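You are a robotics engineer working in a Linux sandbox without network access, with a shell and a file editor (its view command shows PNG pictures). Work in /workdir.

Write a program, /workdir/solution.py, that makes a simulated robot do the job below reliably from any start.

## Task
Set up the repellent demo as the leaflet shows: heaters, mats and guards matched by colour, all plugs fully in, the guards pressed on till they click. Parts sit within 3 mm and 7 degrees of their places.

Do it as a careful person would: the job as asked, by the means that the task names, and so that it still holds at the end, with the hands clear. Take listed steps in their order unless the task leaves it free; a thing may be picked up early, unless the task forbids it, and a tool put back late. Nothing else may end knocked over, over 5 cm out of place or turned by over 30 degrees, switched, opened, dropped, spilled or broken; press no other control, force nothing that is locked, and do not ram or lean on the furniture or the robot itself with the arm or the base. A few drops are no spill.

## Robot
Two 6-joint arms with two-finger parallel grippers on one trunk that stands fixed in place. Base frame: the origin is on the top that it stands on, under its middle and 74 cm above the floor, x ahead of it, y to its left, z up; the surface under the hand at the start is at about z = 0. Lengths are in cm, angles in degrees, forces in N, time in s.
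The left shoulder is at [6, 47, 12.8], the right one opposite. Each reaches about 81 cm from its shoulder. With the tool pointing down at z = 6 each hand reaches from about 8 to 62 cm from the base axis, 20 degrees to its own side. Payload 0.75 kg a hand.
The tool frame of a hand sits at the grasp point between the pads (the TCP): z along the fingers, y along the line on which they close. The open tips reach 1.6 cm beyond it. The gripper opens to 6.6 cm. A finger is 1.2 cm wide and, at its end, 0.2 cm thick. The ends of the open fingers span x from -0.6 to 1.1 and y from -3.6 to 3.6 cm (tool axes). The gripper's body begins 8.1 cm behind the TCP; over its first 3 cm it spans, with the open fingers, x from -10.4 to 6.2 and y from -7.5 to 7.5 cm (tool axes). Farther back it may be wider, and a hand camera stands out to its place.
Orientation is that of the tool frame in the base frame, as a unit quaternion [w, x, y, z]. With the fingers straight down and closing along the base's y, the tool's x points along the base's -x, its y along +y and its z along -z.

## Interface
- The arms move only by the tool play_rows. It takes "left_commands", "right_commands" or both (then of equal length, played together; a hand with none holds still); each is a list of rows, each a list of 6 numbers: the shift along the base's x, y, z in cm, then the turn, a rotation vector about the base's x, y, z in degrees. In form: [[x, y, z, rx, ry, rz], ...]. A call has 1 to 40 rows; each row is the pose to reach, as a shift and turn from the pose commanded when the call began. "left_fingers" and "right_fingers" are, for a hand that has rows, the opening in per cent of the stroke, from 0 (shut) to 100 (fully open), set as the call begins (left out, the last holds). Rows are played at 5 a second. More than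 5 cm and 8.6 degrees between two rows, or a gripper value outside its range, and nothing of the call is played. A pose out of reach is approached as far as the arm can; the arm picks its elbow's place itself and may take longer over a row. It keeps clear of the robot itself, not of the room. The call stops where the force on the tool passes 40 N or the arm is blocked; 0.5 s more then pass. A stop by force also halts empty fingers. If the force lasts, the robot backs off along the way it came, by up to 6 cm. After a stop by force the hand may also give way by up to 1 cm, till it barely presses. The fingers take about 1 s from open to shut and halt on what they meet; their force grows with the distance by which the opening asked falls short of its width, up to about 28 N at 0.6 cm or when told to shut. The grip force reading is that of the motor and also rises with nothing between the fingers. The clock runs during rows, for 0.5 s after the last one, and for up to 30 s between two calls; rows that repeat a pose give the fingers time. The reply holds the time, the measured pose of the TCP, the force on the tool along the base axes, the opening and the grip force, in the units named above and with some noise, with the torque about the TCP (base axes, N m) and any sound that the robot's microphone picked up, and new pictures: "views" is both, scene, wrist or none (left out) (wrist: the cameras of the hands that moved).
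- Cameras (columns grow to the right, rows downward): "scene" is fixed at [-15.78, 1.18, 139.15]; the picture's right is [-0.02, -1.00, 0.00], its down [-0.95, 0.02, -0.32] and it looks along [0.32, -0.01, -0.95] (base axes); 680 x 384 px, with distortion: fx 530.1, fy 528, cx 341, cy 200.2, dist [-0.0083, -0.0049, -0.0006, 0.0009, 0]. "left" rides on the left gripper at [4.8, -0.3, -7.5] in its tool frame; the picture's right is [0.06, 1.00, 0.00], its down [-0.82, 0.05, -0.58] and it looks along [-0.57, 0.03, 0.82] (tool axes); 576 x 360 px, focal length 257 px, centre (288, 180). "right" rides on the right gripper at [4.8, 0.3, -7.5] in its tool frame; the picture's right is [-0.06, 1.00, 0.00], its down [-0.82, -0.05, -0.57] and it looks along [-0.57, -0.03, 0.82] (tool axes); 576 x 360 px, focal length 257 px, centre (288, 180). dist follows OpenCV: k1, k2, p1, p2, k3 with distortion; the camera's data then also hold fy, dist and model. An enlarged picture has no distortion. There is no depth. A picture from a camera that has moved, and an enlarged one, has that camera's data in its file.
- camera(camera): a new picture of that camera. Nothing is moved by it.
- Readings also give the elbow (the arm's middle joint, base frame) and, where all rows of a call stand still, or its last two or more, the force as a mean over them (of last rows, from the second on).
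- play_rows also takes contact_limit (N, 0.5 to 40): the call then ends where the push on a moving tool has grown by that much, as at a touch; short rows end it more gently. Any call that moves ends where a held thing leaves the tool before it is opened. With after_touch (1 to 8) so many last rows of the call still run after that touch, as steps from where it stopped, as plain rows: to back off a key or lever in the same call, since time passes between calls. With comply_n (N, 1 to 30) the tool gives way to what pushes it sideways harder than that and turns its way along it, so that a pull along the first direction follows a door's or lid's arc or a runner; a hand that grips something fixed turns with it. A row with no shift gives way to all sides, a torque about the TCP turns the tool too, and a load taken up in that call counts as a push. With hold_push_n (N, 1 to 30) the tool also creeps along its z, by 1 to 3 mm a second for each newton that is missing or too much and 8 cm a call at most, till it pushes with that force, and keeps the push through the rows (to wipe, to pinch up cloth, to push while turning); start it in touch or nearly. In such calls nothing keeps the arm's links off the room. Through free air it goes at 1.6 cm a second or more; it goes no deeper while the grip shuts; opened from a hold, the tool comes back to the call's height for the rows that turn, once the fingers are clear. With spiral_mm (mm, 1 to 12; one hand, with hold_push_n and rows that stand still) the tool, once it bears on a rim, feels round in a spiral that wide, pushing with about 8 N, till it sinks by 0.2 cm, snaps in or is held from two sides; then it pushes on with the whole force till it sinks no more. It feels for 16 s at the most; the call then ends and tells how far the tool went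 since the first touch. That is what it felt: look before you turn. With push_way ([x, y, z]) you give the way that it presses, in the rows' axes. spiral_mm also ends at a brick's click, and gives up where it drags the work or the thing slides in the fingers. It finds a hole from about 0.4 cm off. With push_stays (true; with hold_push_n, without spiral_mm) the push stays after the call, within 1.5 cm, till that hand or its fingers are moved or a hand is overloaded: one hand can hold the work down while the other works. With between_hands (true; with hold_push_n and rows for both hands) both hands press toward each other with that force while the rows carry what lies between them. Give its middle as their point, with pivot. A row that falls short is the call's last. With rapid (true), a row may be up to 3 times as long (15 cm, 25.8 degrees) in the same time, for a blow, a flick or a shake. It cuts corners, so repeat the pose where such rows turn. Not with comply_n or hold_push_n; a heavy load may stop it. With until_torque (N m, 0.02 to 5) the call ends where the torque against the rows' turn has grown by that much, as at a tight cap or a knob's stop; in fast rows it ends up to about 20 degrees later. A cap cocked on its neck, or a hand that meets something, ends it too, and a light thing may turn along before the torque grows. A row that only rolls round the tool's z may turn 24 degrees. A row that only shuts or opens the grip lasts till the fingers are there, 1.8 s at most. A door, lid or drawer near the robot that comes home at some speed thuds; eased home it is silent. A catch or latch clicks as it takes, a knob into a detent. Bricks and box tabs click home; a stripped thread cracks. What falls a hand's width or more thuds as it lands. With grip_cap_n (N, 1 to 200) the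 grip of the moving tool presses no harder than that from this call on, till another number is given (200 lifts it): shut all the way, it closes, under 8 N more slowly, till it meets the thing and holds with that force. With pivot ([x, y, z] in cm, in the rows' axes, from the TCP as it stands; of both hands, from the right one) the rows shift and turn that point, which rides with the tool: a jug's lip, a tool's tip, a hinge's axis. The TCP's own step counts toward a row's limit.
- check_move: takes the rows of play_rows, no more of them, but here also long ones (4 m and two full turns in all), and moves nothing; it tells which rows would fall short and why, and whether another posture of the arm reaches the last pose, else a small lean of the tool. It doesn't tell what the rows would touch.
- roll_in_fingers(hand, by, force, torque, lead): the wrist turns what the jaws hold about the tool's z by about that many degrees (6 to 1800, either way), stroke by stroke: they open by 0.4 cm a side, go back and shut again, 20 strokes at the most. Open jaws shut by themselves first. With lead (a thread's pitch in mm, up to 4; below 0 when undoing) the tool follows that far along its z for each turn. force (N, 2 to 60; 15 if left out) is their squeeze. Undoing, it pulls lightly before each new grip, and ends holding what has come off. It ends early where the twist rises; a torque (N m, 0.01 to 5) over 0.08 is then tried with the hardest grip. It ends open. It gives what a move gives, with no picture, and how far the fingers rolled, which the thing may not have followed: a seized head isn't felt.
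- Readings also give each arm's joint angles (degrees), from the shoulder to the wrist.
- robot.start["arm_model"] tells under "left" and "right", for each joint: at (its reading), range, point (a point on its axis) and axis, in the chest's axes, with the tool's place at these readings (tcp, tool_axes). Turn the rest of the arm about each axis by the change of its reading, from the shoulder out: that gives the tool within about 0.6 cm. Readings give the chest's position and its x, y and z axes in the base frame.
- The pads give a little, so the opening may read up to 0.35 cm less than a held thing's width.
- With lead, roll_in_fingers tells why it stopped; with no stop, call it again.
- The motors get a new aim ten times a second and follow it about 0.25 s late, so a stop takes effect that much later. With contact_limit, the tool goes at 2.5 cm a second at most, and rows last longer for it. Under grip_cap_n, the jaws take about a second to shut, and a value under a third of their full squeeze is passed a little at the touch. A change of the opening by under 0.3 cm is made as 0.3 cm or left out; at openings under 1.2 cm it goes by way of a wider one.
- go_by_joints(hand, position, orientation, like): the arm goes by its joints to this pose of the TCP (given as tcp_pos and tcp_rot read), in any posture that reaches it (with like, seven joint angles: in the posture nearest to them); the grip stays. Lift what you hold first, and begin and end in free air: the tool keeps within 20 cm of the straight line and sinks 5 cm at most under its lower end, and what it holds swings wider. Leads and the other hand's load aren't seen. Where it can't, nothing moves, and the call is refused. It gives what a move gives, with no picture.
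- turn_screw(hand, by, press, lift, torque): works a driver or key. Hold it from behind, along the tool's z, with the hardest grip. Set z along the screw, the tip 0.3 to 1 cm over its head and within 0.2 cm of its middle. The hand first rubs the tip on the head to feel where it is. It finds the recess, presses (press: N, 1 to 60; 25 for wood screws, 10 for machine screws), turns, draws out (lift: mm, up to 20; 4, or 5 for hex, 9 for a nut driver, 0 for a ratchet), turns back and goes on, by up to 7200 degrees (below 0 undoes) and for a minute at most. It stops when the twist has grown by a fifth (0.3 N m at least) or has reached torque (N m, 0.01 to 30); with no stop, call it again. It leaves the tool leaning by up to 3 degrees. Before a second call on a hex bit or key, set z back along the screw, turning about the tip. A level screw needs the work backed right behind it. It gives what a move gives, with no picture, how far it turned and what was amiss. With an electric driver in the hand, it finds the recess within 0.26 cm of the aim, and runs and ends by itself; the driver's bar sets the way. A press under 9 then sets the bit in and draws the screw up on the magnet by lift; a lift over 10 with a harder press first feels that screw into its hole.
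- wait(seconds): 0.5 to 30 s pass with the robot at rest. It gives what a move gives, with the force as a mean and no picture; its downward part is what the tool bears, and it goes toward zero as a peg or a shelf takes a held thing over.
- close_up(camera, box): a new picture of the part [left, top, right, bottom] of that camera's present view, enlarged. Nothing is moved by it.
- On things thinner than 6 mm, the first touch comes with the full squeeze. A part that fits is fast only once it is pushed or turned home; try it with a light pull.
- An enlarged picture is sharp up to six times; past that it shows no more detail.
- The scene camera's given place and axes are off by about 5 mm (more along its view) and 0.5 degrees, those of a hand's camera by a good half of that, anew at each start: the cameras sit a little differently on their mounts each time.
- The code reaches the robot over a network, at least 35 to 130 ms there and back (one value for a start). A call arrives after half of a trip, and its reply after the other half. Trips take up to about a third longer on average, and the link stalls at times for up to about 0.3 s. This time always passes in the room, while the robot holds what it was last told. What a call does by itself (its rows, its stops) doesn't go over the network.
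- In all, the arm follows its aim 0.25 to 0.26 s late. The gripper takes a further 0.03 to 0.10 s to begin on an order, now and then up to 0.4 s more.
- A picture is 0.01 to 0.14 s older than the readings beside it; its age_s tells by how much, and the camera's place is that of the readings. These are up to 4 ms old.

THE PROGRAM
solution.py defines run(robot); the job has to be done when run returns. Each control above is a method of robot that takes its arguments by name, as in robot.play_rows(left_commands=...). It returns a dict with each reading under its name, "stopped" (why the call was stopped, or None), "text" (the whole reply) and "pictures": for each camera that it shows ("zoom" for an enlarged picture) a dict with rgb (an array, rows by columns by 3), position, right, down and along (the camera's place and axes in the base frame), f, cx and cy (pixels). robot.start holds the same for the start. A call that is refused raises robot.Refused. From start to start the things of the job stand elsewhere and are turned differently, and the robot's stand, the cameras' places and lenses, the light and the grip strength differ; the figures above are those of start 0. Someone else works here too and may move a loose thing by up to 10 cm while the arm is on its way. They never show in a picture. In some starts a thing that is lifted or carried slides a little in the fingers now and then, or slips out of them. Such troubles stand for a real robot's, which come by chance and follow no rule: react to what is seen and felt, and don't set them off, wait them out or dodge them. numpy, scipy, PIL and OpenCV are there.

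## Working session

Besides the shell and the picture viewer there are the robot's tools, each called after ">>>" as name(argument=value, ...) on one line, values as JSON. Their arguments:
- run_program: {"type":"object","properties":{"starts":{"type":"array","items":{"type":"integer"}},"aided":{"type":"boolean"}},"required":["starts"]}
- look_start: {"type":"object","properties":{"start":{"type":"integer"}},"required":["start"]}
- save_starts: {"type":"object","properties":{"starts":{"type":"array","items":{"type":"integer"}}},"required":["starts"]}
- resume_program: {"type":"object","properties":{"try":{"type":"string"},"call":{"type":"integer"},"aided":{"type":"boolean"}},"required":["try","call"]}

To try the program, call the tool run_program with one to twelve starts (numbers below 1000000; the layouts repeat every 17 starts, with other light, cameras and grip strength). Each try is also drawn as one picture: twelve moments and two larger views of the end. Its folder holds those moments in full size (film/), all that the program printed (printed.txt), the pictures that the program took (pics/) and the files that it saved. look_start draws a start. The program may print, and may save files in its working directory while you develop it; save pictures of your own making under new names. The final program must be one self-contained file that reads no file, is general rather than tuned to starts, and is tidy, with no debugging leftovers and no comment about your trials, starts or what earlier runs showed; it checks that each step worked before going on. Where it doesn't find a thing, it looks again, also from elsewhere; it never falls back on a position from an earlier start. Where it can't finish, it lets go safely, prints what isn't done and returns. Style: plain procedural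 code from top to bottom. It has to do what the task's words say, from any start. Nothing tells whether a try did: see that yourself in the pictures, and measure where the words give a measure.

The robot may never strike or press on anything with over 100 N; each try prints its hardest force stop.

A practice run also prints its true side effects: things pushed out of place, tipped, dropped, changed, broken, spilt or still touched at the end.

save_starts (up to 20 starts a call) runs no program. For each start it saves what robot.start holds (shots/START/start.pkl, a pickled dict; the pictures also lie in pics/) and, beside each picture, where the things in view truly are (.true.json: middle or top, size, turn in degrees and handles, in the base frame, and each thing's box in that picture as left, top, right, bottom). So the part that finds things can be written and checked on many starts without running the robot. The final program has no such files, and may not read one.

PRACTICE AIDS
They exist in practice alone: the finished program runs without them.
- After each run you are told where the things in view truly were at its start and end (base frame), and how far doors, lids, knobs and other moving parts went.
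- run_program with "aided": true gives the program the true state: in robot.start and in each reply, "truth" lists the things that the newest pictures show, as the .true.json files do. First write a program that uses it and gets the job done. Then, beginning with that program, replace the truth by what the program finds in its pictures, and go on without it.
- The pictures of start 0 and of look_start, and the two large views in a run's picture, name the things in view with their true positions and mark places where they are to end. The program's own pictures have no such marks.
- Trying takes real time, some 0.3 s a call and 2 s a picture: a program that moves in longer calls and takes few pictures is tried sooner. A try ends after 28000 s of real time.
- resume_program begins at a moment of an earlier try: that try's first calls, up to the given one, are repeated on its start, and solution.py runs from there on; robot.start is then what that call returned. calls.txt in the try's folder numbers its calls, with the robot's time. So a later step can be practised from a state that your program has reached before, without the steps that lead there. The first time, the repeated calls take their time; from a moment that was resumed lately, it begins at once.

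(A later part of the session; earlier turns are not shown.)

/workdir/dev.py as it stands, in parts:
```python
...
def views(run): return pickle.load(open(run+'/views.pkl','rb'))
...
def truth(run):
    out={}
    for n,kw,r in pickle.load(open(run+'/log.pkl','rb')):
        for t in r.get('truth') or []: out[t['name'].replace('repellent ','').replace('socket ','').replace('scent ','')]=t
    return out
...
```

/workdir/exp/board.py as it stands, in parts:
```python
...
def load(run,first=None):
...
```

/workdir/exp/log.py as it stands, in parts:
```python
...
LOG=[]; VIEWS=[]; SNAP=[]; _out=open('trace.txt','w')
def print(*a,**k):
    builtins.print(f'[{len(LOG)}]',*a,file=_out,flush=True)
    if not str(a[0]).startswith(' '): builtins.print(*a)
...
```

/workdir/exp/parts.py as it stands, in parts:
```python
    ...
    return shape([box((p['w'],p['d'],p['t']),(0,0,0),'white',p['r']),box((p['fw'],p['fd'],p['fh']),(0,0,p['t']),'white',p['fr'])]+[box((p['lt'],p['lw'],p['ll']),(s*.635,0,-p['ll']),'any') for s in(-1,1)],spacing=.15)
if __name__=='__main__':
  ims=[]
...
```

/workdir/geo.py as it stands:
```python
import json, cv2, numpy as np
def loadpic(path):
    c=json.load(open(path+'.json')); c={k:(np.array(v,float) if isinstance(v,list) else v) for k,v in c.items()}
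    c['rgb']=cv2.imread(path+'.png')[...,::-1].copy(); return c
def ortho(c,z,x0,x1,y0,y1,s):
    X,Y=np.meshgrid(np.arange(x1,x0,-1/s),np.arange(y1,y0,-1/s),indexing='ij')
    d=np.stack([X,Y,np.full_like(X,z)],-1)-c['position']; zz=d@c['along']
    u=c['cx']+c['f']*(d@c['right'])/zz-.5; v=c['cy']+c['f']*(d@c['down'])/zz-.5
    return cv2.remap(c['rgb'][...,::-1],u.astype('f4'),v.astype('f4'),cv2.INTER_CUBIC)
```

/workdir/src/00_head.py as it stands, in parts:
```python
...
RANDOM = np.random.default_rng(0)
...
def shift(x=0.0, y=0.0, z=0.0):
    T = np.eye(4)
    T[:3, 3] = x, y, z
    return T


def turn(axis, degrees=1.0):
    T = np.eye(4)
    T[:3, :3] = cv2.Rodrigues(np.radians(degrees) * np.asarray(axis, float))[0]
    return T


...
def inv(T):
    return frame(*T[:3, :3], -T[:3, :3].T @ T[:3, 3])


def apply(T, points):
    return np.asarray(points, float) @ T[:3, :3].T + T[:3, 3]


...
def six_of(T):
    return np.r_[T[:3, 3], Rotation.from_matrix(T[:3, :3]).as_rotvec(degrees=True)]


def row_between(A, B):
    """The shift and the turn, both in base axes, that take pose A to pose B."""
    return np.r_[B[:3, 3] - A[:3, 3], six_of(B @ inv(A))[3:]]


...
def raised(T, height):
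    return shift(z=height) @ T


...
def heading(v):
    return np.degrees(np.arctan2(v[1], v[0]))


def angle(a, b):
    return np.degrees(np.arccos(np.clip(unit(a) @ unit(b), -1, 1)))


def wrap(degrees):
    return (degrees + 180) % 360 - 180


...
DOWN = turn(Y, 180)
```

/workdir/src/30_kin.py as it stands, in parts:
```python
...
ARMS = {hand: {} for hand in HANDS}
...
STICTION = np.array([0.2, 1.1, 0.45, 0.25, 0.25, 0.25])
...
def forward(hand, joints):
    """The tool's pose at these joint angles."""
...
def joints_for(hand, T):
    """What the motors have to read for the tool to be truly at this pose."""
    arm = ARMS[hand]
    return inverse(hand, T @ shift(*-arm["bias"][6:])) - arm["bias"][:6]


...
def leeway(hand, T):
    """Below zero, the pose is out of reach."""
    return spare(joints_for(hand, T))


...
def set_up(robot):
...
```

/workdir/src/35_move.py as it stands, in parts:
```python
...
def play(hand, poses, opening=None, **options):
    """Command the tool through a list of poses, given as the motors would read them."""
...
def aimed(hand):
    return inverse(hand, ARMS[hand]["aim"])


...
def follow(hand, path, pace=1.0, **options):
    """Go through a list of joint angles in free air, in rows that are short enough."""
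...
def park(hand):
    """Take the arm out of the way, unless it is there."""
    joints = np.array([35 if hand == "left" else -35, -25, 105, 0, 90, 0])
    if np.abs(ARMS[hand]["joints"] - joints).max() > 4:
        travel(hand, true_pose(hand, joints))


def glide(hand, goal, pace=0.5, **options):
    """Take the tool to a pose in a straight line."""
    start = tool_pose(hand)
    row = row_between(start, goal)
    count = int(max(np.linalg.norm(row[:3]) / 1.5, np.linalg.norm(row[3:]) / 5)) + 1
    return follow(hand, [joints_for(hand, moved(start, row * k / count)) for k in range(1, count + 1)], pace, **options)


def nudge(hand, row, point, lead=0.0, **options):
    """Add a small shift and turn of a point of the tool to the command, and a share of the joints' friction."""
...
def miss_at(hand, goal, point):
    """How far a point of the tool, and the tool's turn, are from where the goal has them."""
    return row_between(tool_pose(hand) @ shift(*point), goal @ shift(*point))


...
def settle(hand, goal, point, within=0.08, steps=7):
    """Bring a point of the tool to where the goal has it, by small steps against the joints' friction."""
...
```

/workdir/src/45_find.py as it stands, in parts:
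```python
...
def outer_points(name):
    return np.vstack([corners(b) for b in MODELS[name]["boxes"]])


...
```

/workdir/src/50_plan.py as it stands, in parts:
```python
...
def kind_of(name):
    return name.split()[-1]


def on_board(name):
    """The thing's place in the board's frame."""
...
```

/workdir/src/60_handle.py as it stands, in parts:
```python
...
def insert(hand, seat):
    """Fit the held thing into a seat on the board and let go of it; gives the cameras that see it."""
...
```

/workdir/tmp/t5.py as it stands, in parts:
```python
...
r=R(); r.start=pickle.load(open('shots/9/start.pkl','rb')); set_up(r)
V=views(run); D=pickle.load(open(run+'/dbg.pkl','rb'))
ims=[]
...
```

```bash
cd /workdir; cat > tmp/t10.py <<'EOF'
from dev import *
o=pickle.load(open('runs/021_start34/out.pkl','rb'))
np.set_printoptions(precision=2,suppress=True,linewidth=250,sign=' ',floatmode='fixed')
for tag,s in (('0.02',.02),('0.04',.04),('0.12',.12),('0.3',.3)):
    r=o[tag]; n=np.arange(len(r))
    print(tag,'z',r[:,2]-r[0,2]+s*n); print('   x',r[:,0]-r[0,0]); print('   y',r[:,1]-r[0,1]); print('  sh',r[:,7]-r[0,7]); print('  wa',r[:,6]-r[0,6])
EOF
./py tmp/t10.py
```

```text
0.02 z [ 0.00  0.03  0.06  0.12  0.15  0.18  0.21  0.24  0.27  0.27  0.29  0.32  0.34  0.27  0.29  0.10  0.11  0.15  0.17  0.20  0.17  0.20  0.20  0.22]
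   x [ 0.00  0.00  0.00  0.03  0.03  0.03  0.04  0.04  0.03  0.05  0.05  0.05  0.04  0.05  0.05  0.00 -0.01 -0.01  0.01  0.00  0.02  0.01  0.01  0.01]
   y [ 0.00  0.00 -0.01 -0.02 -0.02 -0.03 -0.02 -0.03 -0.04 -0.03 -0.03 -0.03 -0.04 -0.03 -0.04 -0.05 -0.06 -0.07 -0.04 -0.05 -0.03 -0.03 -0.03 -0.04]
  sh [ 0.00 -0.09 -0.10 -0.05 -0.04 -0.06 -0.11 -0.12 -0.16 -0.11 -0.11 -0.10 -0.31 -0.32 -0.34 -0.25 -0.29 -0.30 -0.36 -0.40 -0.34 -0.36 -0.46 -0.48]
  wa [ 0.00 -0.03 -0.04 -0.07 -0.07 -0.08 -0.11 -0.12 -0.11 -0.13 -0.13 -0.13 -0.11 -0.12 -0.12 -0.10 -0.10 -0.11 -0.10 -0.09 -0.10 -0.09 -0.12 -0.12]
0.04 z [ 0.00 -0.08 -0.03  0.02  0.07  0.09  0.14 -0.14 -0.09 -0.04  0.01  0.06  0.11 -0.06 -0.02 -0.07 -0.02  0.04 -0.03  0.00  0.04 -0.04  0.00  0.05]
   x [ 0.00 -0.01 -0.02  0.00 -0.01  0.01  0.00 -0.04 -0.05 -0.05 -0.06 -0.05 -0.05 -0.09 -0.08 -0.07 -0.08 -0.08 -0.06 -0.06 -0.06 -0.05 -0.06 -0.06]
   y [ 0.00 -0.01 -0.02  0.01  0.01  0.03  0.02  0.00 -0.01 -0.02 -0.02 -0.01 -0.02 -0.07 -0.06 -0.05 -0.06 -0.06 -0.05 -0.05 -0.05 -0.05 -0.05 -0.06]
  sh [ 0.00 -0.11 -0.14 -0.11 -0.11 -0.06 -0.09 -0.28 -0.31 -0.33 -0.34 -0.36 -0.37 -0.58 -0.54 -0.54 -0.48 -0.48 -0.47 -0.56 -0.56 -0.60 -0.61 -0.63]
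  wa [ 0.00  0.01  0.01  0.05  0.05 -0.02 -0.02  0.04  0.04  0.03  0.04  0.07  0.06  0.03  0.03  0.03  0.06  0.06  0.05  0.02  0.02  0.01  0.02  0.01]
0.12 z [ 0.00  0.11 -0.07  0.07 -0.13 -0.02  0.04  0.03 -0.02  0.12 -0.08 -0.04 -0.04 -0.08 -0.08 -0.07 -0.11 -0.01 -0.12 -0.07  0.05 -0.02  0.03 -0.07]
   x [ 0.00  0.01 -0.03 -0.03 -0.03 -0.02 -0.04 -0.04 -0.08 -0.04 -0.08 -0.09 -0.09 -0.11 -0.10 -0.11 -0.13 -0.11 -0.15 -0.17 -0.16 -0.14 -0.12 -0.16]
   y [ 0.00  0.02  0.04  0.08  0.04  0.06  0.05  0.07  0.01  0.06  0.03  0.03  0.03  0.00  0.01 -0.03 -0.03 -0.01 -0.03 -0.05 -0.04 -0.04 -0.03 -0.08]
  sh [ 0.00  0.06 -0.04 -0.03 -0.16 -0.20 -0.28 -0.20 -0.40 -0.44 -0.53 -0.58 -0.55 -0.62 -0.62 -0.75 -0.82 -0.90 -0.92 -1.01 -1.11 -1.12 -1.14 -1.21]
  wa [ 0.00  0.01  0.09  0.09  0.08  0.06  0.07  0.12  0.07  0.12  0.12  0.13  0.10  0.12  0.12  0.10  0.12  0.12  0.14  0.14  0.14  0.12  0.15  0.14]
0.3 z [ 0.00  0.11 -0.01 -0.01 -0.06  0.04 -0.04 -0.04 -0.04  0.23  0.22  0.24  0.15  0.10  0.08  0.08  0.24  0.08  0.14  0.22  0.16  0.30  0.27  0.37]
   x [ 0.00  0.03  0.00  0.00  0.00 -0.01 -0.02 -0.05 -0.10 -0.02 -0.05 -0.07 -0.08 -0.10 -0.15 -0.16 -0.15 -0.16 -0.15 -0.17 -0.20 -0.19 -0.17 -0.20]
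   y [ 0.00  0.01 -0.04 -0.01 -0.03 -0.02 -0.03 -0.06 -0.07  0.00 -0.03 -0.04 -0.06 -0.08 -0.13 -0.14 -0.13 -0.17 -0.14 -0.15 -0.18 -0.19 -0.19 -0.19]
  sh [ 0.00 -0.10 -0.19 -0.24 -0.40 -0.46 -0.60 -0.78 -0.95 -1.05 -1.12 -1.06 -1.16 -1.12 -1.23 -1.35 -1.45 -1.40 -1.44 -1.48 -1.41 -1.52 -1.45 -1.59]
  wa [ 0.00 -0.05 -0.04 -0.02 -0.04 -0.02 -0.02 -0.01  0.03 -0.00  0.03  0.02  0.02  0.01  0.05  0.02  0.03  0.00  0.02  0.03  0.03  0.02  0.00  0.04]
```

```bash
cd /workdir && cat > exp/e14.py <<'EOF'

def jac(hand, point):
    q = ARMS[hand]["joints"]; T = forward(hand, q) @ shift(*point)
    return np.array([row_between(T, forward(hand, q + s) @ shift(*point)) / 0.01 for s in 0.01 * np.eye(6)]).T

def stepj(hand, dq):
    return play(hand, [forward(hand, aimed(hand) + dq)])

def vA(hand, goal, point, track):
    settle(hand, raised(goal, 0.8), point, 0.12)
    for _ in range(60):
        miss = track()
        if miss is None: return
        nudge(hand, np.r_[0.7 * miss[:2], -(0.12 if np.linalg.norm(miss[:2]) < 0.1 else 0.05), 0.3 * miss[3:]], point, 0.4)

def make_B(gain, step, wrist=False, rot=0.3, lead=0.0):
    def v(hand, goal, point, track):
        z = None
        for _ in range(60):
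            miss = track()
            if miss is None: return
            g = 1 if z is None or abs(miss[2] - z) > 0.05 else 0.2
            z = miss[2]
            if not wrist:
                nudge(hand, np.r_[g * gain * miss[:2], -step, g * rot * miss[3:]], point, lead * g)
            else:
                J = jac(hand, point)
                dq = np.linalg.solve(J, np.r_[0, 0, -step, g * rot * miss[3:]])
                W = np.diag([1 / .02, 1 / .02, 1 / .3, 1, 1, 1])
                dq += np.linalg.solve(J.T @ W @ W @ J + np.diag((STICTION / 0.25) ** 4), J.T @ W @ W @ np.r_[g * gain * miss[:2], 0, 0, 0, 0])
                stepj(hand, dq)
    return v

def make_E(gain, within):
    def v(hand, goal, point, track):
        J = jac(hand, point)
        for k in range(9):
            miss = miss_at(hand, raised(goal, 0.45), point)
            if k and np.linalg.norm(miss[:2]) < within and abs(miss[2]) < 0.3: break
            dq = np.linalg.solve(J, miss * ([gain] * 3 + [0.4] * 3 if k else 1))
            up = np.linalg.solve(J, [0, 0, 0.9, 0, 0, 0])
            q = aimed(hand) + dq
            play(hand, [forward(hand, q + s * up) for s in (1, 0.7, 0.35, 0)])
        for _ in range(60):
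            miss = track()
            if miss is None: return
            nudge(hand, np.r_[0.3 * miss[:2], -0.15, 0, 0, 0], point, 0)
    return v

def main(robot):
    set_up(robot)
    park("left")
    hand = "right"
    variants = dict(A=vA, B5=make_B(.5, .15), B8=make_B(.8, .15), B8L=make_B(.7, .15, lead=.2), D6=make_B(.6, .15, True), D9=make_B(.9, .15, True), E7=make_E(.7, .05))
    poses = [(shift(32, 4, 12) @ turn(Z, 70) @ turn(Y, -35) @ DOWN, 3), (shift(32, -11.7, 12) @ turn(Z, 90) @ turn(Y, -5) @ DOWN, 3),
             (shift(38, 0, 16) @ turn(Z, 90) @ turn(Y, -15) @ DOWN, 11), (shift(32, -4, 12) @ turn(Z, 10) @ turn(X, 30) @ DOWN, 4)]
    res = {k: [] for k in variants}
    for T, below in poses:
        T = raised(T, 6)
        point = apply(inv(T), T[:3, 3] - below * Z)
        for trial in range(4):
            off = RANDOM.normal(0, 0.15, 2)
            for tag, v in variants.items():
                follow(hand, [joints_for(hand, shift(1, 2, 5) @ T)]); glide(hand, raised(T, 3.2)); glide(hand, raised(T, 1.4))
                goal = shift(*off) @ T; n = len(LOG); seen = []
                def track():
                    miss = miss_at(hand, goal, point); seen.append(miss)
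                    return None if miss[2] > 0 else miss
                v(hand, goal, point, track)
                a, b = seen[-2 if len(seen) > 1 else -1], seen[-1]
                e = a + (b - a) * (-a[2] / (b[2] - a[2] + 1e-9))
                res[tag].append([np.linalg.norm(e[:2]), np.linalg.norm(e[3:]), len(LOG) - n])
    for tag, r in res.items():
        r = np.array(r); print(tag, 'rms', np.sqrt((r[:, 0] ** 2).mean()).round(3), 'by pose', r[:, 0].reshape(4, -1).mean(1), 'max', r[:, 0].max().round(2), 'rot', r[:, 1].mean().round(2), 'calls', r[:, 2].mean())
EOF
./build exp/e14.py
```

```text
1850 solution.py
```

>>> run_program(starts=[34,41], aided=true)

```text
start 34: the program crashed; ended at 990 s after 1165 calls; force stops 0; side effects: none; picture: runs/022_start34/film.png
truly, at the start (base frame, cm): lemon repellent mat middle [35.2, -37.6, 3.3], turned -80.0 degrees; iris repellent mat middle [33.3, -26.8, 3.3], turned -80.0 degrees; rose repellent mat middle [34.2, -32.2, 3.3], turned -80.0 degrees; scent card middle [40.5, -31.1, 6.7], turned -80.0 degrees; lemon heater middle [19.9, 18.0, 2.2], turned -177.0 degrees; lemon guard middle [24.7, -22.5, 0.9], turned -27.0 degrees; iris heater middle [48.1, 21.8, 2.2], turned -177.0 degrees; iris guard middle [6.6, -28.7, 0.9], turned 64.0 degrees; rose heater middle [21.5, 35.7, 2.2], turned 20.0 degrees; rose guard middle [7.5, -18.0, 0.9], turned -10.0 degrees; socket cover middle [46.9, -3.3, 1.8], turned -2.0 degrees; mat holder middle [37.0, -31.7, 1.3], turned -80.0 degrees; plug holder middle [32.0, 30.0, 1.2], turned -90.0 degrees; leaflet middle [64.9, -3.6, 13.3], turned -92.0 degrees
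truly, at the end (base frame, cm): lemon repellent mat middle [35.2, -37.6, 3.3], turned -80.0 degrees; scent card middle [40.5, -31.1, 6.7], turned -80.0 degrees; lemon heater middle [19.9, 18.0, 2.2], turned -177.0 degrees; lemon guard middle [24.7, -22.5, 0.9], turned -27.0 degrees; iris heater middle [48.1, 21.8, 2.2], turned -177.0 degrees; iris guard middle [6.6, -28.7, 0.9], turned 64.0 degrees; rose heater middle [21.5, 35.7, 2.2], turned 20.0 degrees; rose guard middle [7.5, -18.0, 0.9], turned -10.0 degrees; socket cover middle [46.9, -3.3, 1.8], turned -2.0 degrees; leaflet middle [64.9, -3.6, 13.3], turned -92.0 degrees; mat holder middle [37.0, -31.7, 1.3], turned -80.0 degrees; plug holder middle [32.0, 30.0, 1.2], turned -90.0 degrees
Traceback (most recent call last):
  File "solution.py", line 1849, in run
    try: _run(Logged(robot))
         ~~~~^^^^^^^^^^^^^^^
  File "solution.py", line 1815, in main
    follow(hand, [joints_for(hand, shift(1, 2, 5) @ T)]); glide(hand, raised(T, 3.2)); glide(hand, raised(T, 1.4))
                                                          ~~~~~^^^^^^^^^^^^^^^^^^^^^^
  File "solution.py", line 695, in glide
    return follow(hand, [joints_for(hand, moved(start, row * k / count)) for k in range(1, count + 1)], pace, **options)
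  File "solution.py", line 669, in follow
    raise Trouble(f"the {hand} arm was stopped: {reply['stopped']}")
<run_path>.Trouble: the right arm was stopped: out of reach

start 41: the program crashed; ended at 1013 s after 1199 calls; force stops 0; side effects: none; picture: runs/022_start41/film.png
truly, at the start (base frame, cm): lemon repellent mat middle [42.2, -49.7, 3.3], turned -78.0 degrees; iris repellent mat middle [39.9, -38.9, 3.3], turned -78.0 degrees; rose repellent mat middle [41.0, -44.3, 3.3], turned -78.0 degrees; scent card middle [47.2, -43.0, 6.7], turned -78.0 degrees; lemon heater middle [14.0, 11.3, 2.2], turned -144.0 degrees; lemon guard middle [26.3, -41.0, 0.9], turned 90.0 degrees; iris heater middle [40.4, 26.6, 3.7], turned -103.0 degrees; iris guard middle [20.6, -52.2, 0.9], turned 47.0 degrees; rose heater middle [17.4, 25.4, 2.2], turned -93.0 degrees; rose guard middle [31.9, -35.5, 0.9], turned 37.0 degrees; socket cover middle [45.2, -7.4, 1.8], turned 117.0 degrees; plug holder middle [35.0, 23.3, 1.2], turned -103.0 degrees; leaflet middle [63.3, 2.4, 13.3], turned -80.0 degrees; mat holder middle [43.8, -43.7, 1.3], turned -78.0 degrees
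truly, at the end (base frame, cm): lemon repellent mat middle [42.2, -49.7, 3.3], turned -78.0 degrees; iris repellent mat middle [39.9, -38.9, 3.3], turned -78.0 degrees; rose repellent mat middle [41.0, -44.3, 3.3], turned -78.0 degrees; scent card middle [47.2, -43.0, 6.7], turned -78.0 degrees; lemon heater middle [14.0, 11.3, 2.2], turned -144.0 degrees; lemon guard middle [26.3, -41.0, 0.9], turned 90.0 degrees; iris heater middle [40.4, 26.6, 3.7], turned -103.0 degrees; iris guard middle [20.6, -52.2, 0.9], turned 47.0 degrees; rose heater middle [17.4, 25.4, 2.2], turned -93.0 degrees; rose guard middle [31.9, -35.5, 0.9], turned 37.0 degrees; leaflet middle [63.3, 2.4, 13.3], turned -80.0 degrees; plug holder middle [35.0, 23.3, 1.2], turned -103.0 degrees
Traceback (most recent call last):
  File "solution.py", line 1849, in run
    try: _run(Logged(robot))
         ~~~~^^^^^^^^^^^^^^^
  File "solution.py", line 1815, in main
    follow(hand, [joints_for(hand, shift(1, 2, 5) @ T)]); glide(hand, raised(T, 3.2)); glide(hand, raised(T, 1.4))
    ~~~~~~^^^^^^^^^^^^^^^^^^^^^^^^^^^^^^^^^^^^^^^^^^^^^^
  File "solution.py", line 669, in follow
    raise Trouble(f"the {hand} arm was stopped: {reply['stopped']}")
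<run_path>.Trouble: the right arm was stopped: out of reach
```

```bash
cd /workdir && python3 - <<'EOF'
s=open('exp/e14.py').read()
s=s.replace("        T = raised(T, 6)\n","        print('leeway', leeway(hand, T), leeway(hand, shift(-1, -2, 4) @ T))\n        if leeway(hand, shift(-1, -2, 4) @ T) < 1: continue\n").replace("shift(1, 2, 5) @ T","shift(-1, -2, 4) @ T").replace("reshape(4, -1)","reshape(-1, 4)")
s=s.replace("shift(38, 0, 16)","shift(37, -2, 15)").replace("turn(Z, 10) @ turn(X, 30)","turn(Z, 10) @ turn(X, 30)")
open('exp/e14.py','w').write(s)
EOF
cat > tmp/t.py <<'EOF'
from dev import *
class R: pass
R.start=pickle.load(open('shots/9/start.pkl','rb')); set_up(R)
for T in [(shift(32, 4, 12) @ turn(Z, 70) @ turn(Y, -35) @ DOWN), (shift(32, -11.7, 12) @ turn(Z, 90) @ turn(Y, -5) @ DOWN),(shift(37, -2, 15) @ turn(Z, 90) @ turn(Y, -15) @ DOWN), (shift(32, -4, 12) @ turn(Z, 10) @ turn(X, 30) @ DOWN)]:
    print([round(leeway('right',P)) for P in (T,raised(T,3.2),shift(-1,-2,4)@T)], joints_for('right',T).round())
EOF
./py tmp/t.py; ./build exp/e14.py
```

```text
[23, 28, 27] [ 61.  35.  74.   8.  37. -14.]
[51, 45, 46] [ 52.  26.  80.   3.  70. -39.]
[24, 18, 25] [ 52.  42.  50.   9.  76. -39.]
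[39, 44, 44] [50. 29. 80. 28. 53. 26.]
1851 solution.py
```

>>> run_program(starts=[34,41], aided=true)

```text
start 34: the program ran to its end; ended at 1200 s after 1374 calls; force stops 0; side effects: none; picture: runs/023_start34/film.png
truly, at the start (base frame, cm): lemon repellent mat middle [35.2, -37.6, 3.3], turned -80.0 degrees; iris repellent mat middle [33.3, -26.8, 3.3], turned -80.0 degrees; rose repellent mat middle [34.2, -32.2, 3.3], turned -80.0 degrees; scent card middle [40.5, -31.1, 6.7], turned -80.0 degrees; lemon heater middle [19.9, 18.0, 2.2], turned -177.0 degrees; lemon guard middle [24.7, -22.5, 0.9], turned -27.0 degrees; iris heater middle [48.1, 21.8, 2.2], turned -177.0 degrees; iris guard middle [6.6, -28.7, 0.9], turned 64.0 degrees; rose heater middle [21.5, 35.7, 2.2], turned 20.0 degrees; rose guard middle [7.5, -18.0, 0.9], turned -10.0 degrees; socket cover middle [46.9, -3.3, 1.8], turned -2.0 degrees; mat holder middle [37.0, -31.7, 1.3], turned -80.0 degrees; plug holder middle [32.0, 30.0, 1.2], turned -90.0 degrees; leaflet middle [64.9, -3.6, 13.3], turned -92.0 degrees
truly, at the end (base frame, cm): lemon repellent mat middle [35.2, -37.6, 3.3], turned -80.0 degrees; scent card middle [40.5, -31.1, 6.7], turned -80.0 degrees; lemon heater middle [19.9, 18.0, 2.2], turned -177.0 degrees; lemon guard middle [24.7, -22.5, 0.9], turned -27.0 degrees; iris heater middle [48.1, 21.8, 2.2], turned -177.0 degrees; iris guard middle [6.6, -28.7, 0.9], turned 64.0 degrees; rose heater middle [21.5, 35.7, 2.2], turned 20.0 degrees; rose guard middle [7.5, -18.0, 0.9], turned -10.0 degrees; socket cover middle [46.9, -3.3, 1.8], turned -2.0 degrees; mat holder middle [37.0, -31.7, 1.3], turned -80.0 degrees; leaflet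 middle [64.9, -3.6, 13.3], turned -92.0 degrees; plug holder middle [32.0, 30.0, 1.2], turned -90.0 degrees
leeway 22.99597127184761 27.393710535262116
leeway 50.57973680915597 45.5594110844671
leeway 24.331659203882126 25.474611011392568
leeway 39.36535685038027 44.180305060805594
A rms 0.062 by pose [0.05 0.05 0.07 0.05] max 0.12 rot 0.28 calls 13.125
B5 rms 0.078 by pose [0.04 0.04 0.08 0.08] max 0.17 rot 0.28 calls 8.5
B8 rms 0.083 by pose [0.09 0.05 0.05 0.08] max 0.18 rot 0.22 calls 8.75
B8L rms 0.093 by pose [0.12 0.07 0.08 0.08] max 0.16 rot 0.25 calls 8.625
D6 rms 0.069 by pose [0.07 0.08 0.06 0.05] max 0.11 rot 0.22 calls 8.875
D9 rms 0.069 by pose [0.09 0.04 0.06 0.06] max 0.12 rot 0.22 calls 9.3125
E7 rms 0.044 by pose [0.04 0.04 0.03 0.05] max 0.08 rot 0.24 calls 7.625

start 41: the program ran to its end; ended at 1229 s after 1403 calls; force stops 0; side effects: none; picture: runs/023_start41/film.png
truly, at the start (base frame, cm): lemon repellent mat middle [42.2, -49.7, 3.3], turned -78.0 degrees; iris repellent mat middle [39.9, -38.9, 3.3], turned -78.0 degrees; rose repellent mat middle [41.0, -44.3, 3.3], turned -78.0 degrees; scent card middle [47.2, -43.0, 6.7], turned -78.0 degrees; lemon heater middle [14.0, 11.3, 2.2], turned -144.0 degrees; lemon guard middle [26.3, -41.0, 0.9], turned 90.0 degrees; iris heater middle [40.4, 26.6, 3.7], turned -103.0 degrees; iris guard middle [20.6, -52.2, 0.9], turned 47.0 degrees; rose heater middle [17.4, 25.4, 2.2], turned -93.0 degrees; rose guard middle [31.9, -35.5, 0.9], turned 37.0 degrees; socket cover middle [45.2, -7.4, 1.8], turned 117.0 degrees; plug holder middle [35.0, 23.3, 1.2], turned -103.0 degrees; leaflet middle [63.3, 2.4, 13.3], turned -80.0 degrees; mat holder middle [43.8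, -43.7, 1.3], turned -78.0 degrees
truly, at the end (base frame, cm): lemon repellent mat middle [42.2, -49.7, 3.3], turned -78.0 degrees; iris repellent mat middle [39.9, -38.9, 3.3], turned -78.0 degrees; rose repellent mat middle [41.0, -44.3, 3.3], turned -78.0 degrees; scent card middle [47.2, -43.0, 6.7], turned -78.0 degrees; lemon heater middle [14.0, 11.3, 2.2], turned -144.0 degrees; iris heater middle [40.4, 26.6, 3.7], turned -103.0 degrees; iris guard middle [20.6, -52.2, 0.9], turned 47.0 degrees; rose heater middle [17.4, 25.4, 2.2], turned -93.0 degrees; rose guard middle [31.9, -35.5, 0.9], turned 37.0 degrees; socket cover middle [45.2, -7.4, 1.8], turned 117.0 degrees; plug holder middle [35.0, 23.3, 1.2], turned -103.0 degrees; leaflet middle [63.3, 2.4, 13.3], turned -80.0 degrees; mat holder middle [43.8, -43.7, 1.3], turned -78.0 degrees
leeway 23.029427164340753 27.42010197627657
leeway 50.515844278105945 45.54195778315247
leeway 24.195994649983 25.350052924330825
leeway 39.395452067413196 44.2041785009768
A rms 0.064 by pose [0.06 0.05 0.06 0.07] max 0.12 rot 0.27 calls 10.75
B5 rms 0.079 by pose [0.11 0.04 0.06 0.05] max 0.16 rot 0.27 calls 9.3125
B8 rms 0.082 by pose [0.08 0.04 0.08 0.06] max 0.18 rot 0.26 calls 9.4375
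B8L rms 0.08 by pose [0.06 0.05 0.09 0.07] max 0.14 rot 0.29 calls 9.25
D6 rms 0.067 by pose [0.07 0.05 0.08 0.04] max 0.13 rot 0.25 calls 9.375
D9 rms 0.083 by pose [0.11 0.03 0.08 0.05] max 0.2 rot 0.31 calls 9.125
E7 rms 0.065 by pose [0.08 0.04 0.06 0.06] max 0.1 rot 0.32 calls 9.375
```

```bash
cd /workdir; cat > tmp/t.py <<'EOF'
from dev import *
L=pickle.load(open('runs/020_start40/log.pkl','rb'))
for k in (1171,1172,1173): print(k,L[k][0],[t for t in (L[k][2].get('truth') or []) if 'card' in t['name']])
print([k for k,l in enumerate(L) if l[2].get('truth')][:20])
k=[k for k,l in enumerate(L) if l[2].get('truth')][5]; print(L[k][2]['truth'][:2])
EOF
./py tmp/t.py; cat dev.py
```

```text
1171 close_up [{'name': 'scent card', 'centre': [38.3, -0.1, 9.3], 'size': [16.0, 0.3, 12.5], 'yaw': -91.0, 'tilt': 1, 'foot_top_z': [2.9, 15.7]}]
1172 wait [{'name': 'scent card', 'centre': [38.3, -0.1, 9.3], 'size': [16.0, 0.3, 12.5], 'yaw': -91.0, 'tilt': 2, 'foot_top_z': [2.8, 15.7]}]
1173 close_up [{'name': 'scent card', 'centre': [38.3, -0.1, 9.3], 'size': [16.0, 0.3, 12.5], 'yaw': -91.0, 'tilt': 2, 'foot_top_z': [2.8, 15.7]}]
[0, 1, 2, 3, 4, 5, 6, 7, 8, 9, 10, 11, 12, 13, 14, 15, 16, 17, 18, 19]
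[{'name': 'lemon repellent mat', 'centre': [42.9, -40.0, 3.3], 'size': [2.2, 0.3, 3.5], 'yaw': -71.0, 'tilt': 0, 'foot_top_z': [1.5, 5.0]}, {'name': 'iris repellent mat', 'centre': [39.5, -29.6, 3.3], 'size': [2.2, 0.3, 3.5], 'yaw': -71.0, 'tilt': 0, 'foot_top_z': [1.5, 5.0]}]
import json, glob, pickle, sys, time
for _f in sorted(glob.glob('/workdir/src/*.py')): exec(compile(open(_f).read(),_f,'exec'))
from geo import loadpic
from mont import mont
np.set_printoptions(precision=2,suppress=True,linewidth=200)
def lv(path):
    p=loadpic(path); return make_view(p,camera_pose(p))
def draw(view,items,s=2,crop=None):
    im=cv2.resize(np.clip(view['rgb'][...,::-1]*140,0,255).astype('u1'),None,fx=s,fy=s,interpolation=cv2.INTER_CUBIC)
    b=cv2.resize(view['blind'],None,fx=s,fy=s,interpolation=cv2.INTER_NEAREST)>0
    im[b,0]=np.minimum(im[b,0].astype(int)+60,255)
    allp=[]
    for it in items:
        m,T=it[:2]; e=visible_edges(m,T,view,it[2] if len(it)>2 else ())
        if not len(e['index']): continue
        off,sc=edge_scores(m,e,view,3); f=(np.minimum(sc/.4,1)/(1+(off/1.3)**4)).max(1)
        for p,q in zip(e['pixel'],f):
            cv2.circle(im,tuple(np.round(((p+.5)*s-.5)*16).astype(int)),16,(0,255,0) if q>.5 else (0,0,255),-1,cv2.LINE_AA,4)
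        allp.append(e['pixel'])
    if crop and allp:
        a=np.vstack(allp)*s; c=(a.max(0)+a.min(0))/2; h=max((a.max(0)-a.min(0)).max()/2*crop,20)
        im=cv2.getRectSubPix(im,(int(2*h),int(2*h)),tuple(c))
    return im
def bundle(build,par,free,obs,iters=6,slack=(5,5,5,20,20,20),reach=4):
    """obs: list of [T,view]; jointly refines poses and named parameters"""
    par=dict(par)
    for it in range(iters):
        m=build(par); H=np.eye(len(free))/.3**2; g=np.zeros(len(free)); res=[]
        ms=[build({**par,k:par[k]+1e-4}) for k in free]
        for o in obs:
            T,v=o[:2]; r=fit(m,T,[v],slack,(reach,3),o[2] if len(o)>2 else ()); T=o[0]=r['pose']
            e=visible_edges(m,T,v,o[2] if len(o)>2 else ()); off,sc=edge_scores(m,e,v,reach); w=max(1.,reach*.7**(it+1))
            me=sc**2/(1+(off/w)**2)**2; b=me.argmax(1); rows=np.arange(len(b)); W=me[rows,b]; d=off[rows,b]; i=e['index']
            D=np.zeros((len(i),len(free)))
            for j,m2 in enumerate(ms):
                if m2['point'].shape!=m['point'].shape: continue
                D[:,j]=(((m2['point'][i]-m['point'][i])*e['slope'][:,:3]).sum(1)+(m2['radius'][i]-m['radius'][i])*np.linalg.norm(e['slope'][:,:3],axis=1))/1e-4
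            J=e['slope']; A=J.T@(W[:,None]*J)+np.diag(1/np.square(slack)); B=J.T@(W[:,None]*D); Ai=np.linalg.inv(A)
            H+=D.T@(W[:,None]*D)-B.T@Ai@B; g+=D.T@(W*d)-B.T@Ai@(J.T@(W*d)); res.append((r['share'],np.sqrt((W*d*d).sum()/(W.sum()+1e-9))))
        dx=np.linalg.solve(H,g)
        for k,x in zip(free,dx): par[k]+=x
    sd=np.sqrt(np.diag(np.linalg.inv(H)))
    print(' '.join(f'{k}={par[k]:.3f}({s:.3f})' for k,s in zip(free,sd))); print('share,rms',np.array(res).T)
    return par
def rp(r,h):
    q=r[h+'_tcp_rot']; T=shift(*r[h+'_tcp_pos']); T[:3,:3]=Rotation.from_quat([q[1],q[2],q[3],q[0]]).as_matrix(); return T
def reload_view(v):
    w=make_view(dict(rgb=np.clip(v['rgb'].astype('f4')*120,0,255),f=v['focal'][0],cx=v['centre'][0]+.5,cy=v['centre'][1]+.5),v['pose']); w['blind']=v['blind']; w['tool']=v.get('tool'); return w
def shots(run):
    S,tr,b=pickle.load(open(run+'/shots.pkl','rb')); return [(t,reload_view(v)) for t,h,v in S],tr,b
def views(run): return pickle.load(open(run+'/views.pkl','rb'))
def getview(d):
    v=make_view({**d['pic'],'rgb':cv2.imdecode(d['pic']['rgb'],1)},d['pose']); v['cam']='scene'
    for h,a in d['arms'].items():
        ARMS[h].update(a)
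    for h,a in d['arms'].items():
        if np.linalg.norm(tool_pose(h)[:3,3]-d['pose'][:3,3])<11: mask_fingers(v,tool_pose(h),a['opening']); v['tool']=tool_pose(h); v['cam']=h
    STATE['things']=dict(d['things']); v['robot']=robot_balls(v['cam']); return v
def truth(run):
    out={}
    for n,kw,r in pickle.load(open(run+'/log.pkl','rb')):
        for t in r.get('truth') or []: out[t['name'].replace('repellent ','').replace('socket ','').replace('scent ','')]=t
    return out
def layout(n):
    out={}
    for f in glob.glob(f'/workdir/shots/{n%17}/pics/*.true.json'):
        j=json.load(open(f))
        for t in (j['things'] if isinstance(j,dict) else j): out[t['name'].replace('repellent ','').replace('socket ','').replace('scent ','')]=t
    return out
```

```bash
cd /workdir && cat > tmp/t11.py <<'EOF'
from dev import *
np.set_printoptions(precision=2,suppress=True,linewidth=250,sign=' ',floatmode='fixed')
def short(n): return n.replace('repellent ','').replace('socket ','').replace('scent ','')
def true_board(run):
    t=truth(run); a,b=(np.array(t[n+' heater']['centre']) for n in ('lemon','rose'))
    return shift(*((a+b)/2)[:2])@turn(Z,heading(b-a))
if __name__=='__main__':
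  E={}
  for run in sys.argv[1:]:
    L=pickle.load(open(run+'/log.pkl','rb')); V=views(run); D=pickle.load(open(run+'/dbg.pkl','rb')); B=true_board(run)
    for name,_,vs,T,board in D:
        call=V[vs[-1][0]]['call']-1
        t=[t for t in L[call][2].get('truth') or [] if short(t['name'])==name]
        if not t: continue
        t=t[0]; P=inv(board)@T; pts=outer_points(name)
        mid=(pts.min(0)+pts.max(0))/2
        if 'heater' in name: mid[2]=1.3
        if 'cover' in name: mid[2]=.15
        e=apply(P,mid)-apply(inv(B),t['centre']); h=(P[:3,3]-on_board(name)[:3,3])[2]
        E.setdefault(kind_of(name),[]).append(e)
        if np.abs(e[:2]).max()>.085 or name=='card': print(run[-7:],vs[0][0],name,'h',round(h,1),'err',e,'tilt',round(angle(P[:3,2],Z),1),t['tilt'],'yaw',round(wrap(2*(heading((B@P)[:3,0])-t['yaw']))/2,1))
  for k,e in E.items(): e=np.array(e); print(k,len(e),'mean',e.mean(0),'sd',e.std(0))
EOF
./py tmp/t11.py runs/020_start34 runs/020_start39 runs/020_start40
```

```text
start34 48 cover h 2.2 err [-0.04  0.13  0.15] tilt 0.8 1 yaw -0.2
start34 50 cover h 2.0 err [ 0.00  0.13  0.01] tilt 0.9 1 yaw -0.1
start34 52 cover h 0.2 err [ 0.03  0.13  0.00] tilt 0.2 2 yaw -0.4
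start34 72 iris heater h 2.3 err [-0.00  0.11 -0.06] tilt 1.0 1 yaw -0.1
start34 74 iris heater h 2.1 err [-0.02  0.18 -0.12] tilt 0.7 1 yaw 0.0
start34 76 iris heater h 0.1 err [ 0.02  0.13 -0.14] tilt 0.3 1 yaw -0.2
start34 86 rose heater h 2.7 err [-0.01  0.13 -0.03] tilt 0.5 1 yaw 0.2
start34 88 rose heater h 2.2 err [-0.08  0.17  0.05] tilt 0.2 0 yaw -0.1
start34 90 rose heater h 0.2 err [-0.06  0.13  0.04] tilt 1.3 2 yaw -0.2
start34 96 lemon mat h 3.0 err [ 0.15  0.15 -0.04] tilt 0.1 0 yaw -0.1
start34 98 lemon mat h 2.4 err [ 0.10  0.18 -0.12] tilt 0.3 0 yaw -0.1
start34 100 lemon mat h 0.2 err [ 0.20  0.12 -0.10] tilt 4.6 4 yaw -0.4
start34 112 iris mat h 0.4 err [ 0.12  0.03  0.31] tilt 8.5 3 yaw -0.4
start34 136 lemon guard h 3.6 err [ 0.09  0.12  0.11] tilt 1.9 1 yaw -0.3
start34 138 lemon guard h 1.3 err [ 0.12  0.03  0.02] tilt 0.4 2 yaw 0.1
start34 150 iris guard h 3.7 err [ 0.05  0.09  0.01] tilt 2.6 0 yaw 0.2
start34 154 iris guard h 0.2 err [ 0.10  0.08  0.05] tilt 0.8 2 yaw 0.8
start34 164 rose guard h 3.3 err [ 0.12  0.02 -0.03] tilt 2.3 1 yaw -0.0
start34 166 rose guard h 1.2 err [ 0.09 -0.10 -0.05] tilt 1.5 2 yaw 0.8
start34 168 rose guard h 0.1 err [ 0.09 -0.08 -0.09] tilt 1.9 1 yaw 0.1
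start34 174 card h 2.1 err [ 0.17  0.26 -0.12] tilt 1.1 1 yaw -0.6
start34 176 card h 2.4 err [ 0.18  0.14 -0.12] tilt 0.0 0 yaw 0.3
start34 178 card h -0.2 err [ 0.20  0.23 -0.23] tilt 0.5 1 yaw -0.2
start34 180 card h -0.2 err [ 0.02  0.04 -0.15] tilt 1.7 2 yaw 0.3
start39 48 cover h 3.9 err [ 0.00  0.09  0.06] tilt 1.8 1 yaw -0.4
start39 50 cover h 2.1 err [ 0.02  0.10 -0.06] tilt 1.5 2 yaw 0.1
start39 52 cover h 0.1 err [-0.07  0.14 -0.07] tilt 1.1 1 yaw -0.3
start39 58 lemon heater h 2.6 err [ 0.10  0.11 -0.00] tilt 0.7 1 yaw 0.7
start39 60 lemon heater h 2.1 err [ 0.02  0.10  0.00] tilt 0.2 1 yaw 1.1
start39 62 lemon heater h 0.2 err [-0.01  0.10 -0.03] tilt 1.9 2 yaw 0.4
start39 68 iris heater h 2.8 err [ 0.05  0.11 -0.00] tilt 0.8 0 yaw 0.4
start39 70 iris heater h 2.1 err [ 0.03  0.14 -0.02] tilt 0.3 1 yaw 0.0
start39 72 iris heater h 0.2 err [-0.01  0.12 -0.05] tilt 1.3 2 yaw 0.3
start39 78 rose heater h 2.8 err [-0.07  0.14 -0.01] tilt 0.5 1 yaw 0.5
start39 80 rose heater h 2.1 err [ 0.04  0.14 -0.02] tilt 0.9 1 yaw -0.3
start39 88 lemon mat h 3.4 err [-0.17  0.23  0.18] tilt 1.1 1 yaw -0.2
start39 90 lemon mat h 2.5 err [-0.18  0.21  0.15] tilt 1.0 1 yaw 0.5
start39 92 lemon mat h 0.2 err [-0.26  0.19  0.13] tilt 3.1 2 yaw -0.4
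start39 100 iris mat h 5.2 err [-0.22  0.24  0.07] tilt 1.6 1 yaw -1.0
start39 102 iris mat h 2.5 err [-0.24  0.25  0.20] tilt 2.0 3 yaw -0.2
start39 104 iris mat h 2.1 err [-0.13  0.25  0.18] tilt 12.7 12 yaw -0.3
start39 106 iris mat h 2.6 err [-0.17  0.18  0.10] tilt 0.3 0 yaw 0.1
start39 108 iris mat h 0.2 err [-0.10  0.26  0.19] tilt 1.6 2 yaw -0.1
start39 142 iris guard h 5.1 err [-0.19  0.21  0.20] tilt 1.0 1 yaw -0.1
start39 144 iris guard h 1.0 err [-0.12  0.21  0.16] tilt 0.4 1 yaw -0.1
start39 146 iris guard h 0.2 err [-0.09  0.08 -0.07] tilt 3.2 3 yaw 0.3
start39 152 rose guard h 3.2 err [ 0.09  0.02 -0.03] tilt 1.2 1 yaw 0.6
start39 154 rose guard h 1.2 err [ 0.07 -0.09 -0.13] tilt 0.7 1 yaw -0.0
start39 162 card h 3.7 err [ 0.28  0.27 -0.09] tilt 0.4 0 yaw -0.6
start39 164 card h 2.1 err [ 0.22  0.28 -0.10] tilt 0.3 0 yaw 0.1
start39 166 card h 0.8 err [ 0.29  0.35 -0.13] tilt 7.9 8 yaw -0.4
start39 168 card h -0.1 err [ 1.86  0.43 -1.07] tilt 1.8 8 yaw 0.1
start39 174 card h 2.2 err [ 0.09  0.07 -0.17] tilt 0.5 0 yaw 0.6
start39 176 card h 2.2 err [ 0.09  0.04 -0.09] tilt 0.6 1 yaw 0.8
start39 178 card h -0.2 err [ 0.07  0.03 -0.19] tilt 0.4 0 yaw 0.2
start39 180 card h 0.0 err [ 0.06  0.04  0.03] tilt 1.7 2 yaw 0.3
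start40 48 cover h 2.7 err [-0.07  0.15 -0.02] tilt 1.0 1 yaw -0.1
start40 50 cover h 1.9 err [-0.10  0.19 -0.04] tilt 0.8 0 yaw -0.1
start40 52 cover h 1.6 err [-0.03  0.17 -0.06] tilt 3.2 3 yaw 0.2
start40 54 cover h 2.3 err [-0.03  0.23  0.12] tilt 0.9 1 yaw 0.0
start40 56 cover h 0.1 err [-0.04  0.16  0.04] tilt 1.4 0 yaw -0.4
start40 62 lemon heater h 4.4 err [-0.09 -0.11  0.04] tilt 3.0 2 yaw 0.3
start40 64 lemon heater h 2.1 err [-0.06 -0.17 -0.01] tilt 1.3 1 yaw 0.0
start40 72 iris heater h 2.8 err [ 0.01  0.18  0.04] tilt 0.5 1 yaw 0.8
start40 74 iris heater h 2.1 err [ 0.06  0.15  0.03] tilt 0.6 1 yaw 0.2
start40 76 iris heater h 0.2 err [ 0.35  0.14  0.02] tilt 14.2 1 yaw 0.1
start40 86 rose heater h 1.6 err [-0.02  0.13 -0.04] tilt 0.9 1 yaw 0.5
start40 88 rose heater h 2.2 err [-0.02  0.13 -0.09] tilt 0.4 1 yaw -0.1
start40 90 rose heater h 0.1 err [-0.04  0.11 -0.11] tilt 1.3 1 yaw 0.1
start40 96 lemon mat h 3.7 err [-0.04 -0.11  0.03] tilt 0.0 0 yaw 0.1
start40 98 lemon mat h 2.4 err [-0.08 -0.11  0.09] tilt 0.2 0 yaw -0.0
start40 100 lemon mat h 2.2 err [-0.09 -0.13  0.10] tilt 3.5 1 yaw 0.3
start40 102 lemon mat h 2.3 err [-0.06 -0.12  0.08] tilt 0.8 3 yaw 0.1
start40 104 lemon mat h 0.4 err [-0.68 -0.07  0.22] tilt 17.7 1 yaw -0.1
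start40 112 iris mat h 3.3 err [-0.05 -0.14  0.06] tilt 0.4 1 yaw 0.2
start40 114 iris mat h 2.5 err [-0.02 -0.09  0.04] tilt 0.4 0 yaw 0.0
start40 160 rose guard h 3.3 err [-0.13  0.12 -0.06] tilt 2.8 0 yaw 0.5
start40 162 rose guard h 1.3 err [-0.11  0.01 -0.06] tilt 1.3 3 yaw -0.5
start40 164 rose guard h 0.1 err [-0.10  0.12 -0.09] tilt 3.5 1 yaw -0.4
start40 170 card h 2.6 err [-0.08 -0.09  0.05] tilt 2.1 1 yaw 1.3
start40 172 card h 2.2 err [-0.03 -0.08 -0.01] tilt 0.3 2 yaw 0.8
start40 174 card h -0.9 err [-0.01 -0.15 -0.09] tilt 3.0 4 yaw 0.5
start40 176 card h -0.8 err [ 0.54 -1.27  0.10] tilt 1.5 6 yaw 3.3
cover 11 mean [-0.03  0.15  0.01] sd [ 0.04  0.04  0.07]
heater 27 mean [ 0.01  0.08 -0.01] sd [ 0.08  0.09  0.06]
mat 40 mean [-0.06  0.03  0.00] sd [ 0.14  0.12  0.15]
guard 27 mean [ 0.01  0.03 -0.01] sd [ 0.08  0.08  0.07]
card 16 mean [ 0.25  0.04 -0.15] sd [ 0.44  0.37  0.25]
```

```bash
cd /workdir && cat > tmp/t12.py <<'EOF'
from dev import *
sys.path.insert(0,'tmp')
from t11 import short,true_board
for run in sys.argv[1:]:
    L=pickle.load(open(run+'/log.pkl','rb')); V=views(run); D=pickle.load(open(run+'/dbg.pkl','rb')); B=true_board(run)
    print(run,six_of(B),six_of(D[0][4]))
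    for name,_,vs,T,board in D:
        call=V[vs[-1][0]]['call']-1
        t=[t for t in L[call][2].get('truth') or [] if short(t['name'])==name]
        if not t: continue
        t=t[0]; P=inv(board)@T; pts=outer_points(name); mid=(pts.min(0)+pts.max(0))/2
        s=on_board(name)[:3,3]+mid
        e=apply(P,mid)-s
        if e[2]<.35: print('  ',vs[0][0],name,'est',e,'true',apply(inv(B),t['centre'])-s,t['centre'],t['tilt'])
EOF
./py tmp/t12.py runs/020_start34 runs/020_start39 | cut -c1-150
```

```text
runs/020_start34 [ 32.00   0.00   0.00   0.00   0.00 -90.00] [ 31.43  -0.05   0.00  -0.00  -0.00 -90.72]
   52 cover est [ 0.03  0.13  0.15] true [ 0.00  0.00  0.10] [32.0, -3.9, 4.5] 2
   62 lemon heater est [ 0.04 -0.01  0.16] true [ 0.00  0.00  0.01] [32.0, 11.7, 5.6] 0
   76 iris heater est [ 0.02  0.13  0.06] true [ 0.00  0.00  0.12] [32.0, 3.9, 5.7] 1
   90 rose heater est [ 0.04  0.12  0.24] true [ 0.10  0.00  0.12] [32.0, -11.8, 5.7] 2
   100 lemon mat est [ 0.10  0.12  0.15] true [-0.10  0.00  0.25] [32.0, 11.8, 8.4] 4
   102 lemon mat est [ 0.01  0.01 -0.04] true [ 0.00  0.00  0.05] [32.0, 11.7, 8.2] 0
   114 iris mat est [-0.04  0.02 -0.04] true [ 0.00  0.00  0.05] [32.0, 3.9, 8.2] 0
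   124 rose mat est [ 0.02 -0.05  0.09] true [ 0.00  0.00  0.05] [32.0, -11.7, 8.2] 0
   126 rose mat est [ 0.01 -0.00 -0.03] true [ 0.00  0.00  0.05] [32.0, -11.7, 8.2] 0
   140 lemon guard est [ 0.05  0.05  0.22] true [ 0.00  0.00  0.15] [32.0, 11.7, 9.2] 1
   154 iris guard est [ 0.10  0.08  0.20] true [ 0.00  0.00  0.15] [32.0, 3.9, 9.2] 2
   168 rose guard est [ 0.09 -0.08  0.06] true [ 0.00  0.00  0.15] [32.0, -11.7, 9.2] 1
   178 card est [ 0.20  0.13 -0.23] true [ 0.00 -0.10  0.00] [38.1, 0.0, 7.1] 1
   180 card est [ 0.02 -0.16 -0.15] true [ 0.00 -0.20  0.00] [38.0, 0.0, 7.1] 2
runs/020_start39 [ 32.00   0.00   0.00   0.00   0.00 -90.00] [ 31.76  -0.36   0.00  -0.00  -0.00 -90.70]
   52 cover est [-0.07  0.14  0.08] true [ 0.00  0.00  0.10] [32.0, -3.9, 4.5] 1
   62 lemon heater est [-0.12  0.10  0.17] true [-0.10  0.00  0.12] [32.0, 11.8, 5.7] 2
   72 iris heater est [-0.11  0.12  0.15] true [-0.10  0.00  0.12] [32.0, 4.0, 5.7] 2
   82 rose heater est [-0.03  0.08  0.10] true [ 0.00  0.00  0.01] [32.0, -11.7, 5.6] 0
   92 lemon mat est [-0.26  0.19  0.18] true [ 0.00  0.00  0.05] [32.0, 11.7, 8.2] 2
   94 lemon mat est [ 0.02 -0.03 -0.04] true [ 0.00  0.00  0.05] [32.0, 11.7, 8.2] 0
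   108 iris mat est [-0.10  0.16  0.24] true [ 0.00 -0.10  0.05] [31.9, 3.9, 8.2] 2
   110 iris mat est [-0.05  0.05  0.04] true [ 0.00  0.00  0.05] [32.0, 3.9, 8.2] 1
   120 rose mat est [ 0.01 -0.07 -0.37] true [ 0.00  0.00  0.05] [32.0, -11.7, 8.2] 0
   122 rose mat est [-0.04 -0.02 -0.02] true [ 0.00  0.00  0.05] [32.0, -11.7, 8.2] 0
   136 lemon guard est [ 0.02  0.01  0.11] true [ 0.00  0.00  0.15] [32.0, 11.7, 9.2] 0
   146 iris guard est [ 0.01 -0.02  0.18] true [ 0.10 -0.10  0.25] [31.9, 3.8, 9.3] 3
   156 rose guard est [ 0.06 -0.07  0.08] true [ 0.00  0.00  0.15] [32.0, -11.7, 9.2] 2
   168 card est [ 0.06  0.23 -0.07] true [-1.80 -0.20  1.00] [38.0, 1.8, 8.1] 8
   178 card est [ 0.07  0.03 -0.19] true [ 0.00  0.00  0.00] [38.2, 0.0, 7.1] 0
   180 card est [ 0.06 -0.16  0.03] true [ 0.00 -0.20  0.00] [38.0, 0.0, 7.1] 2
```

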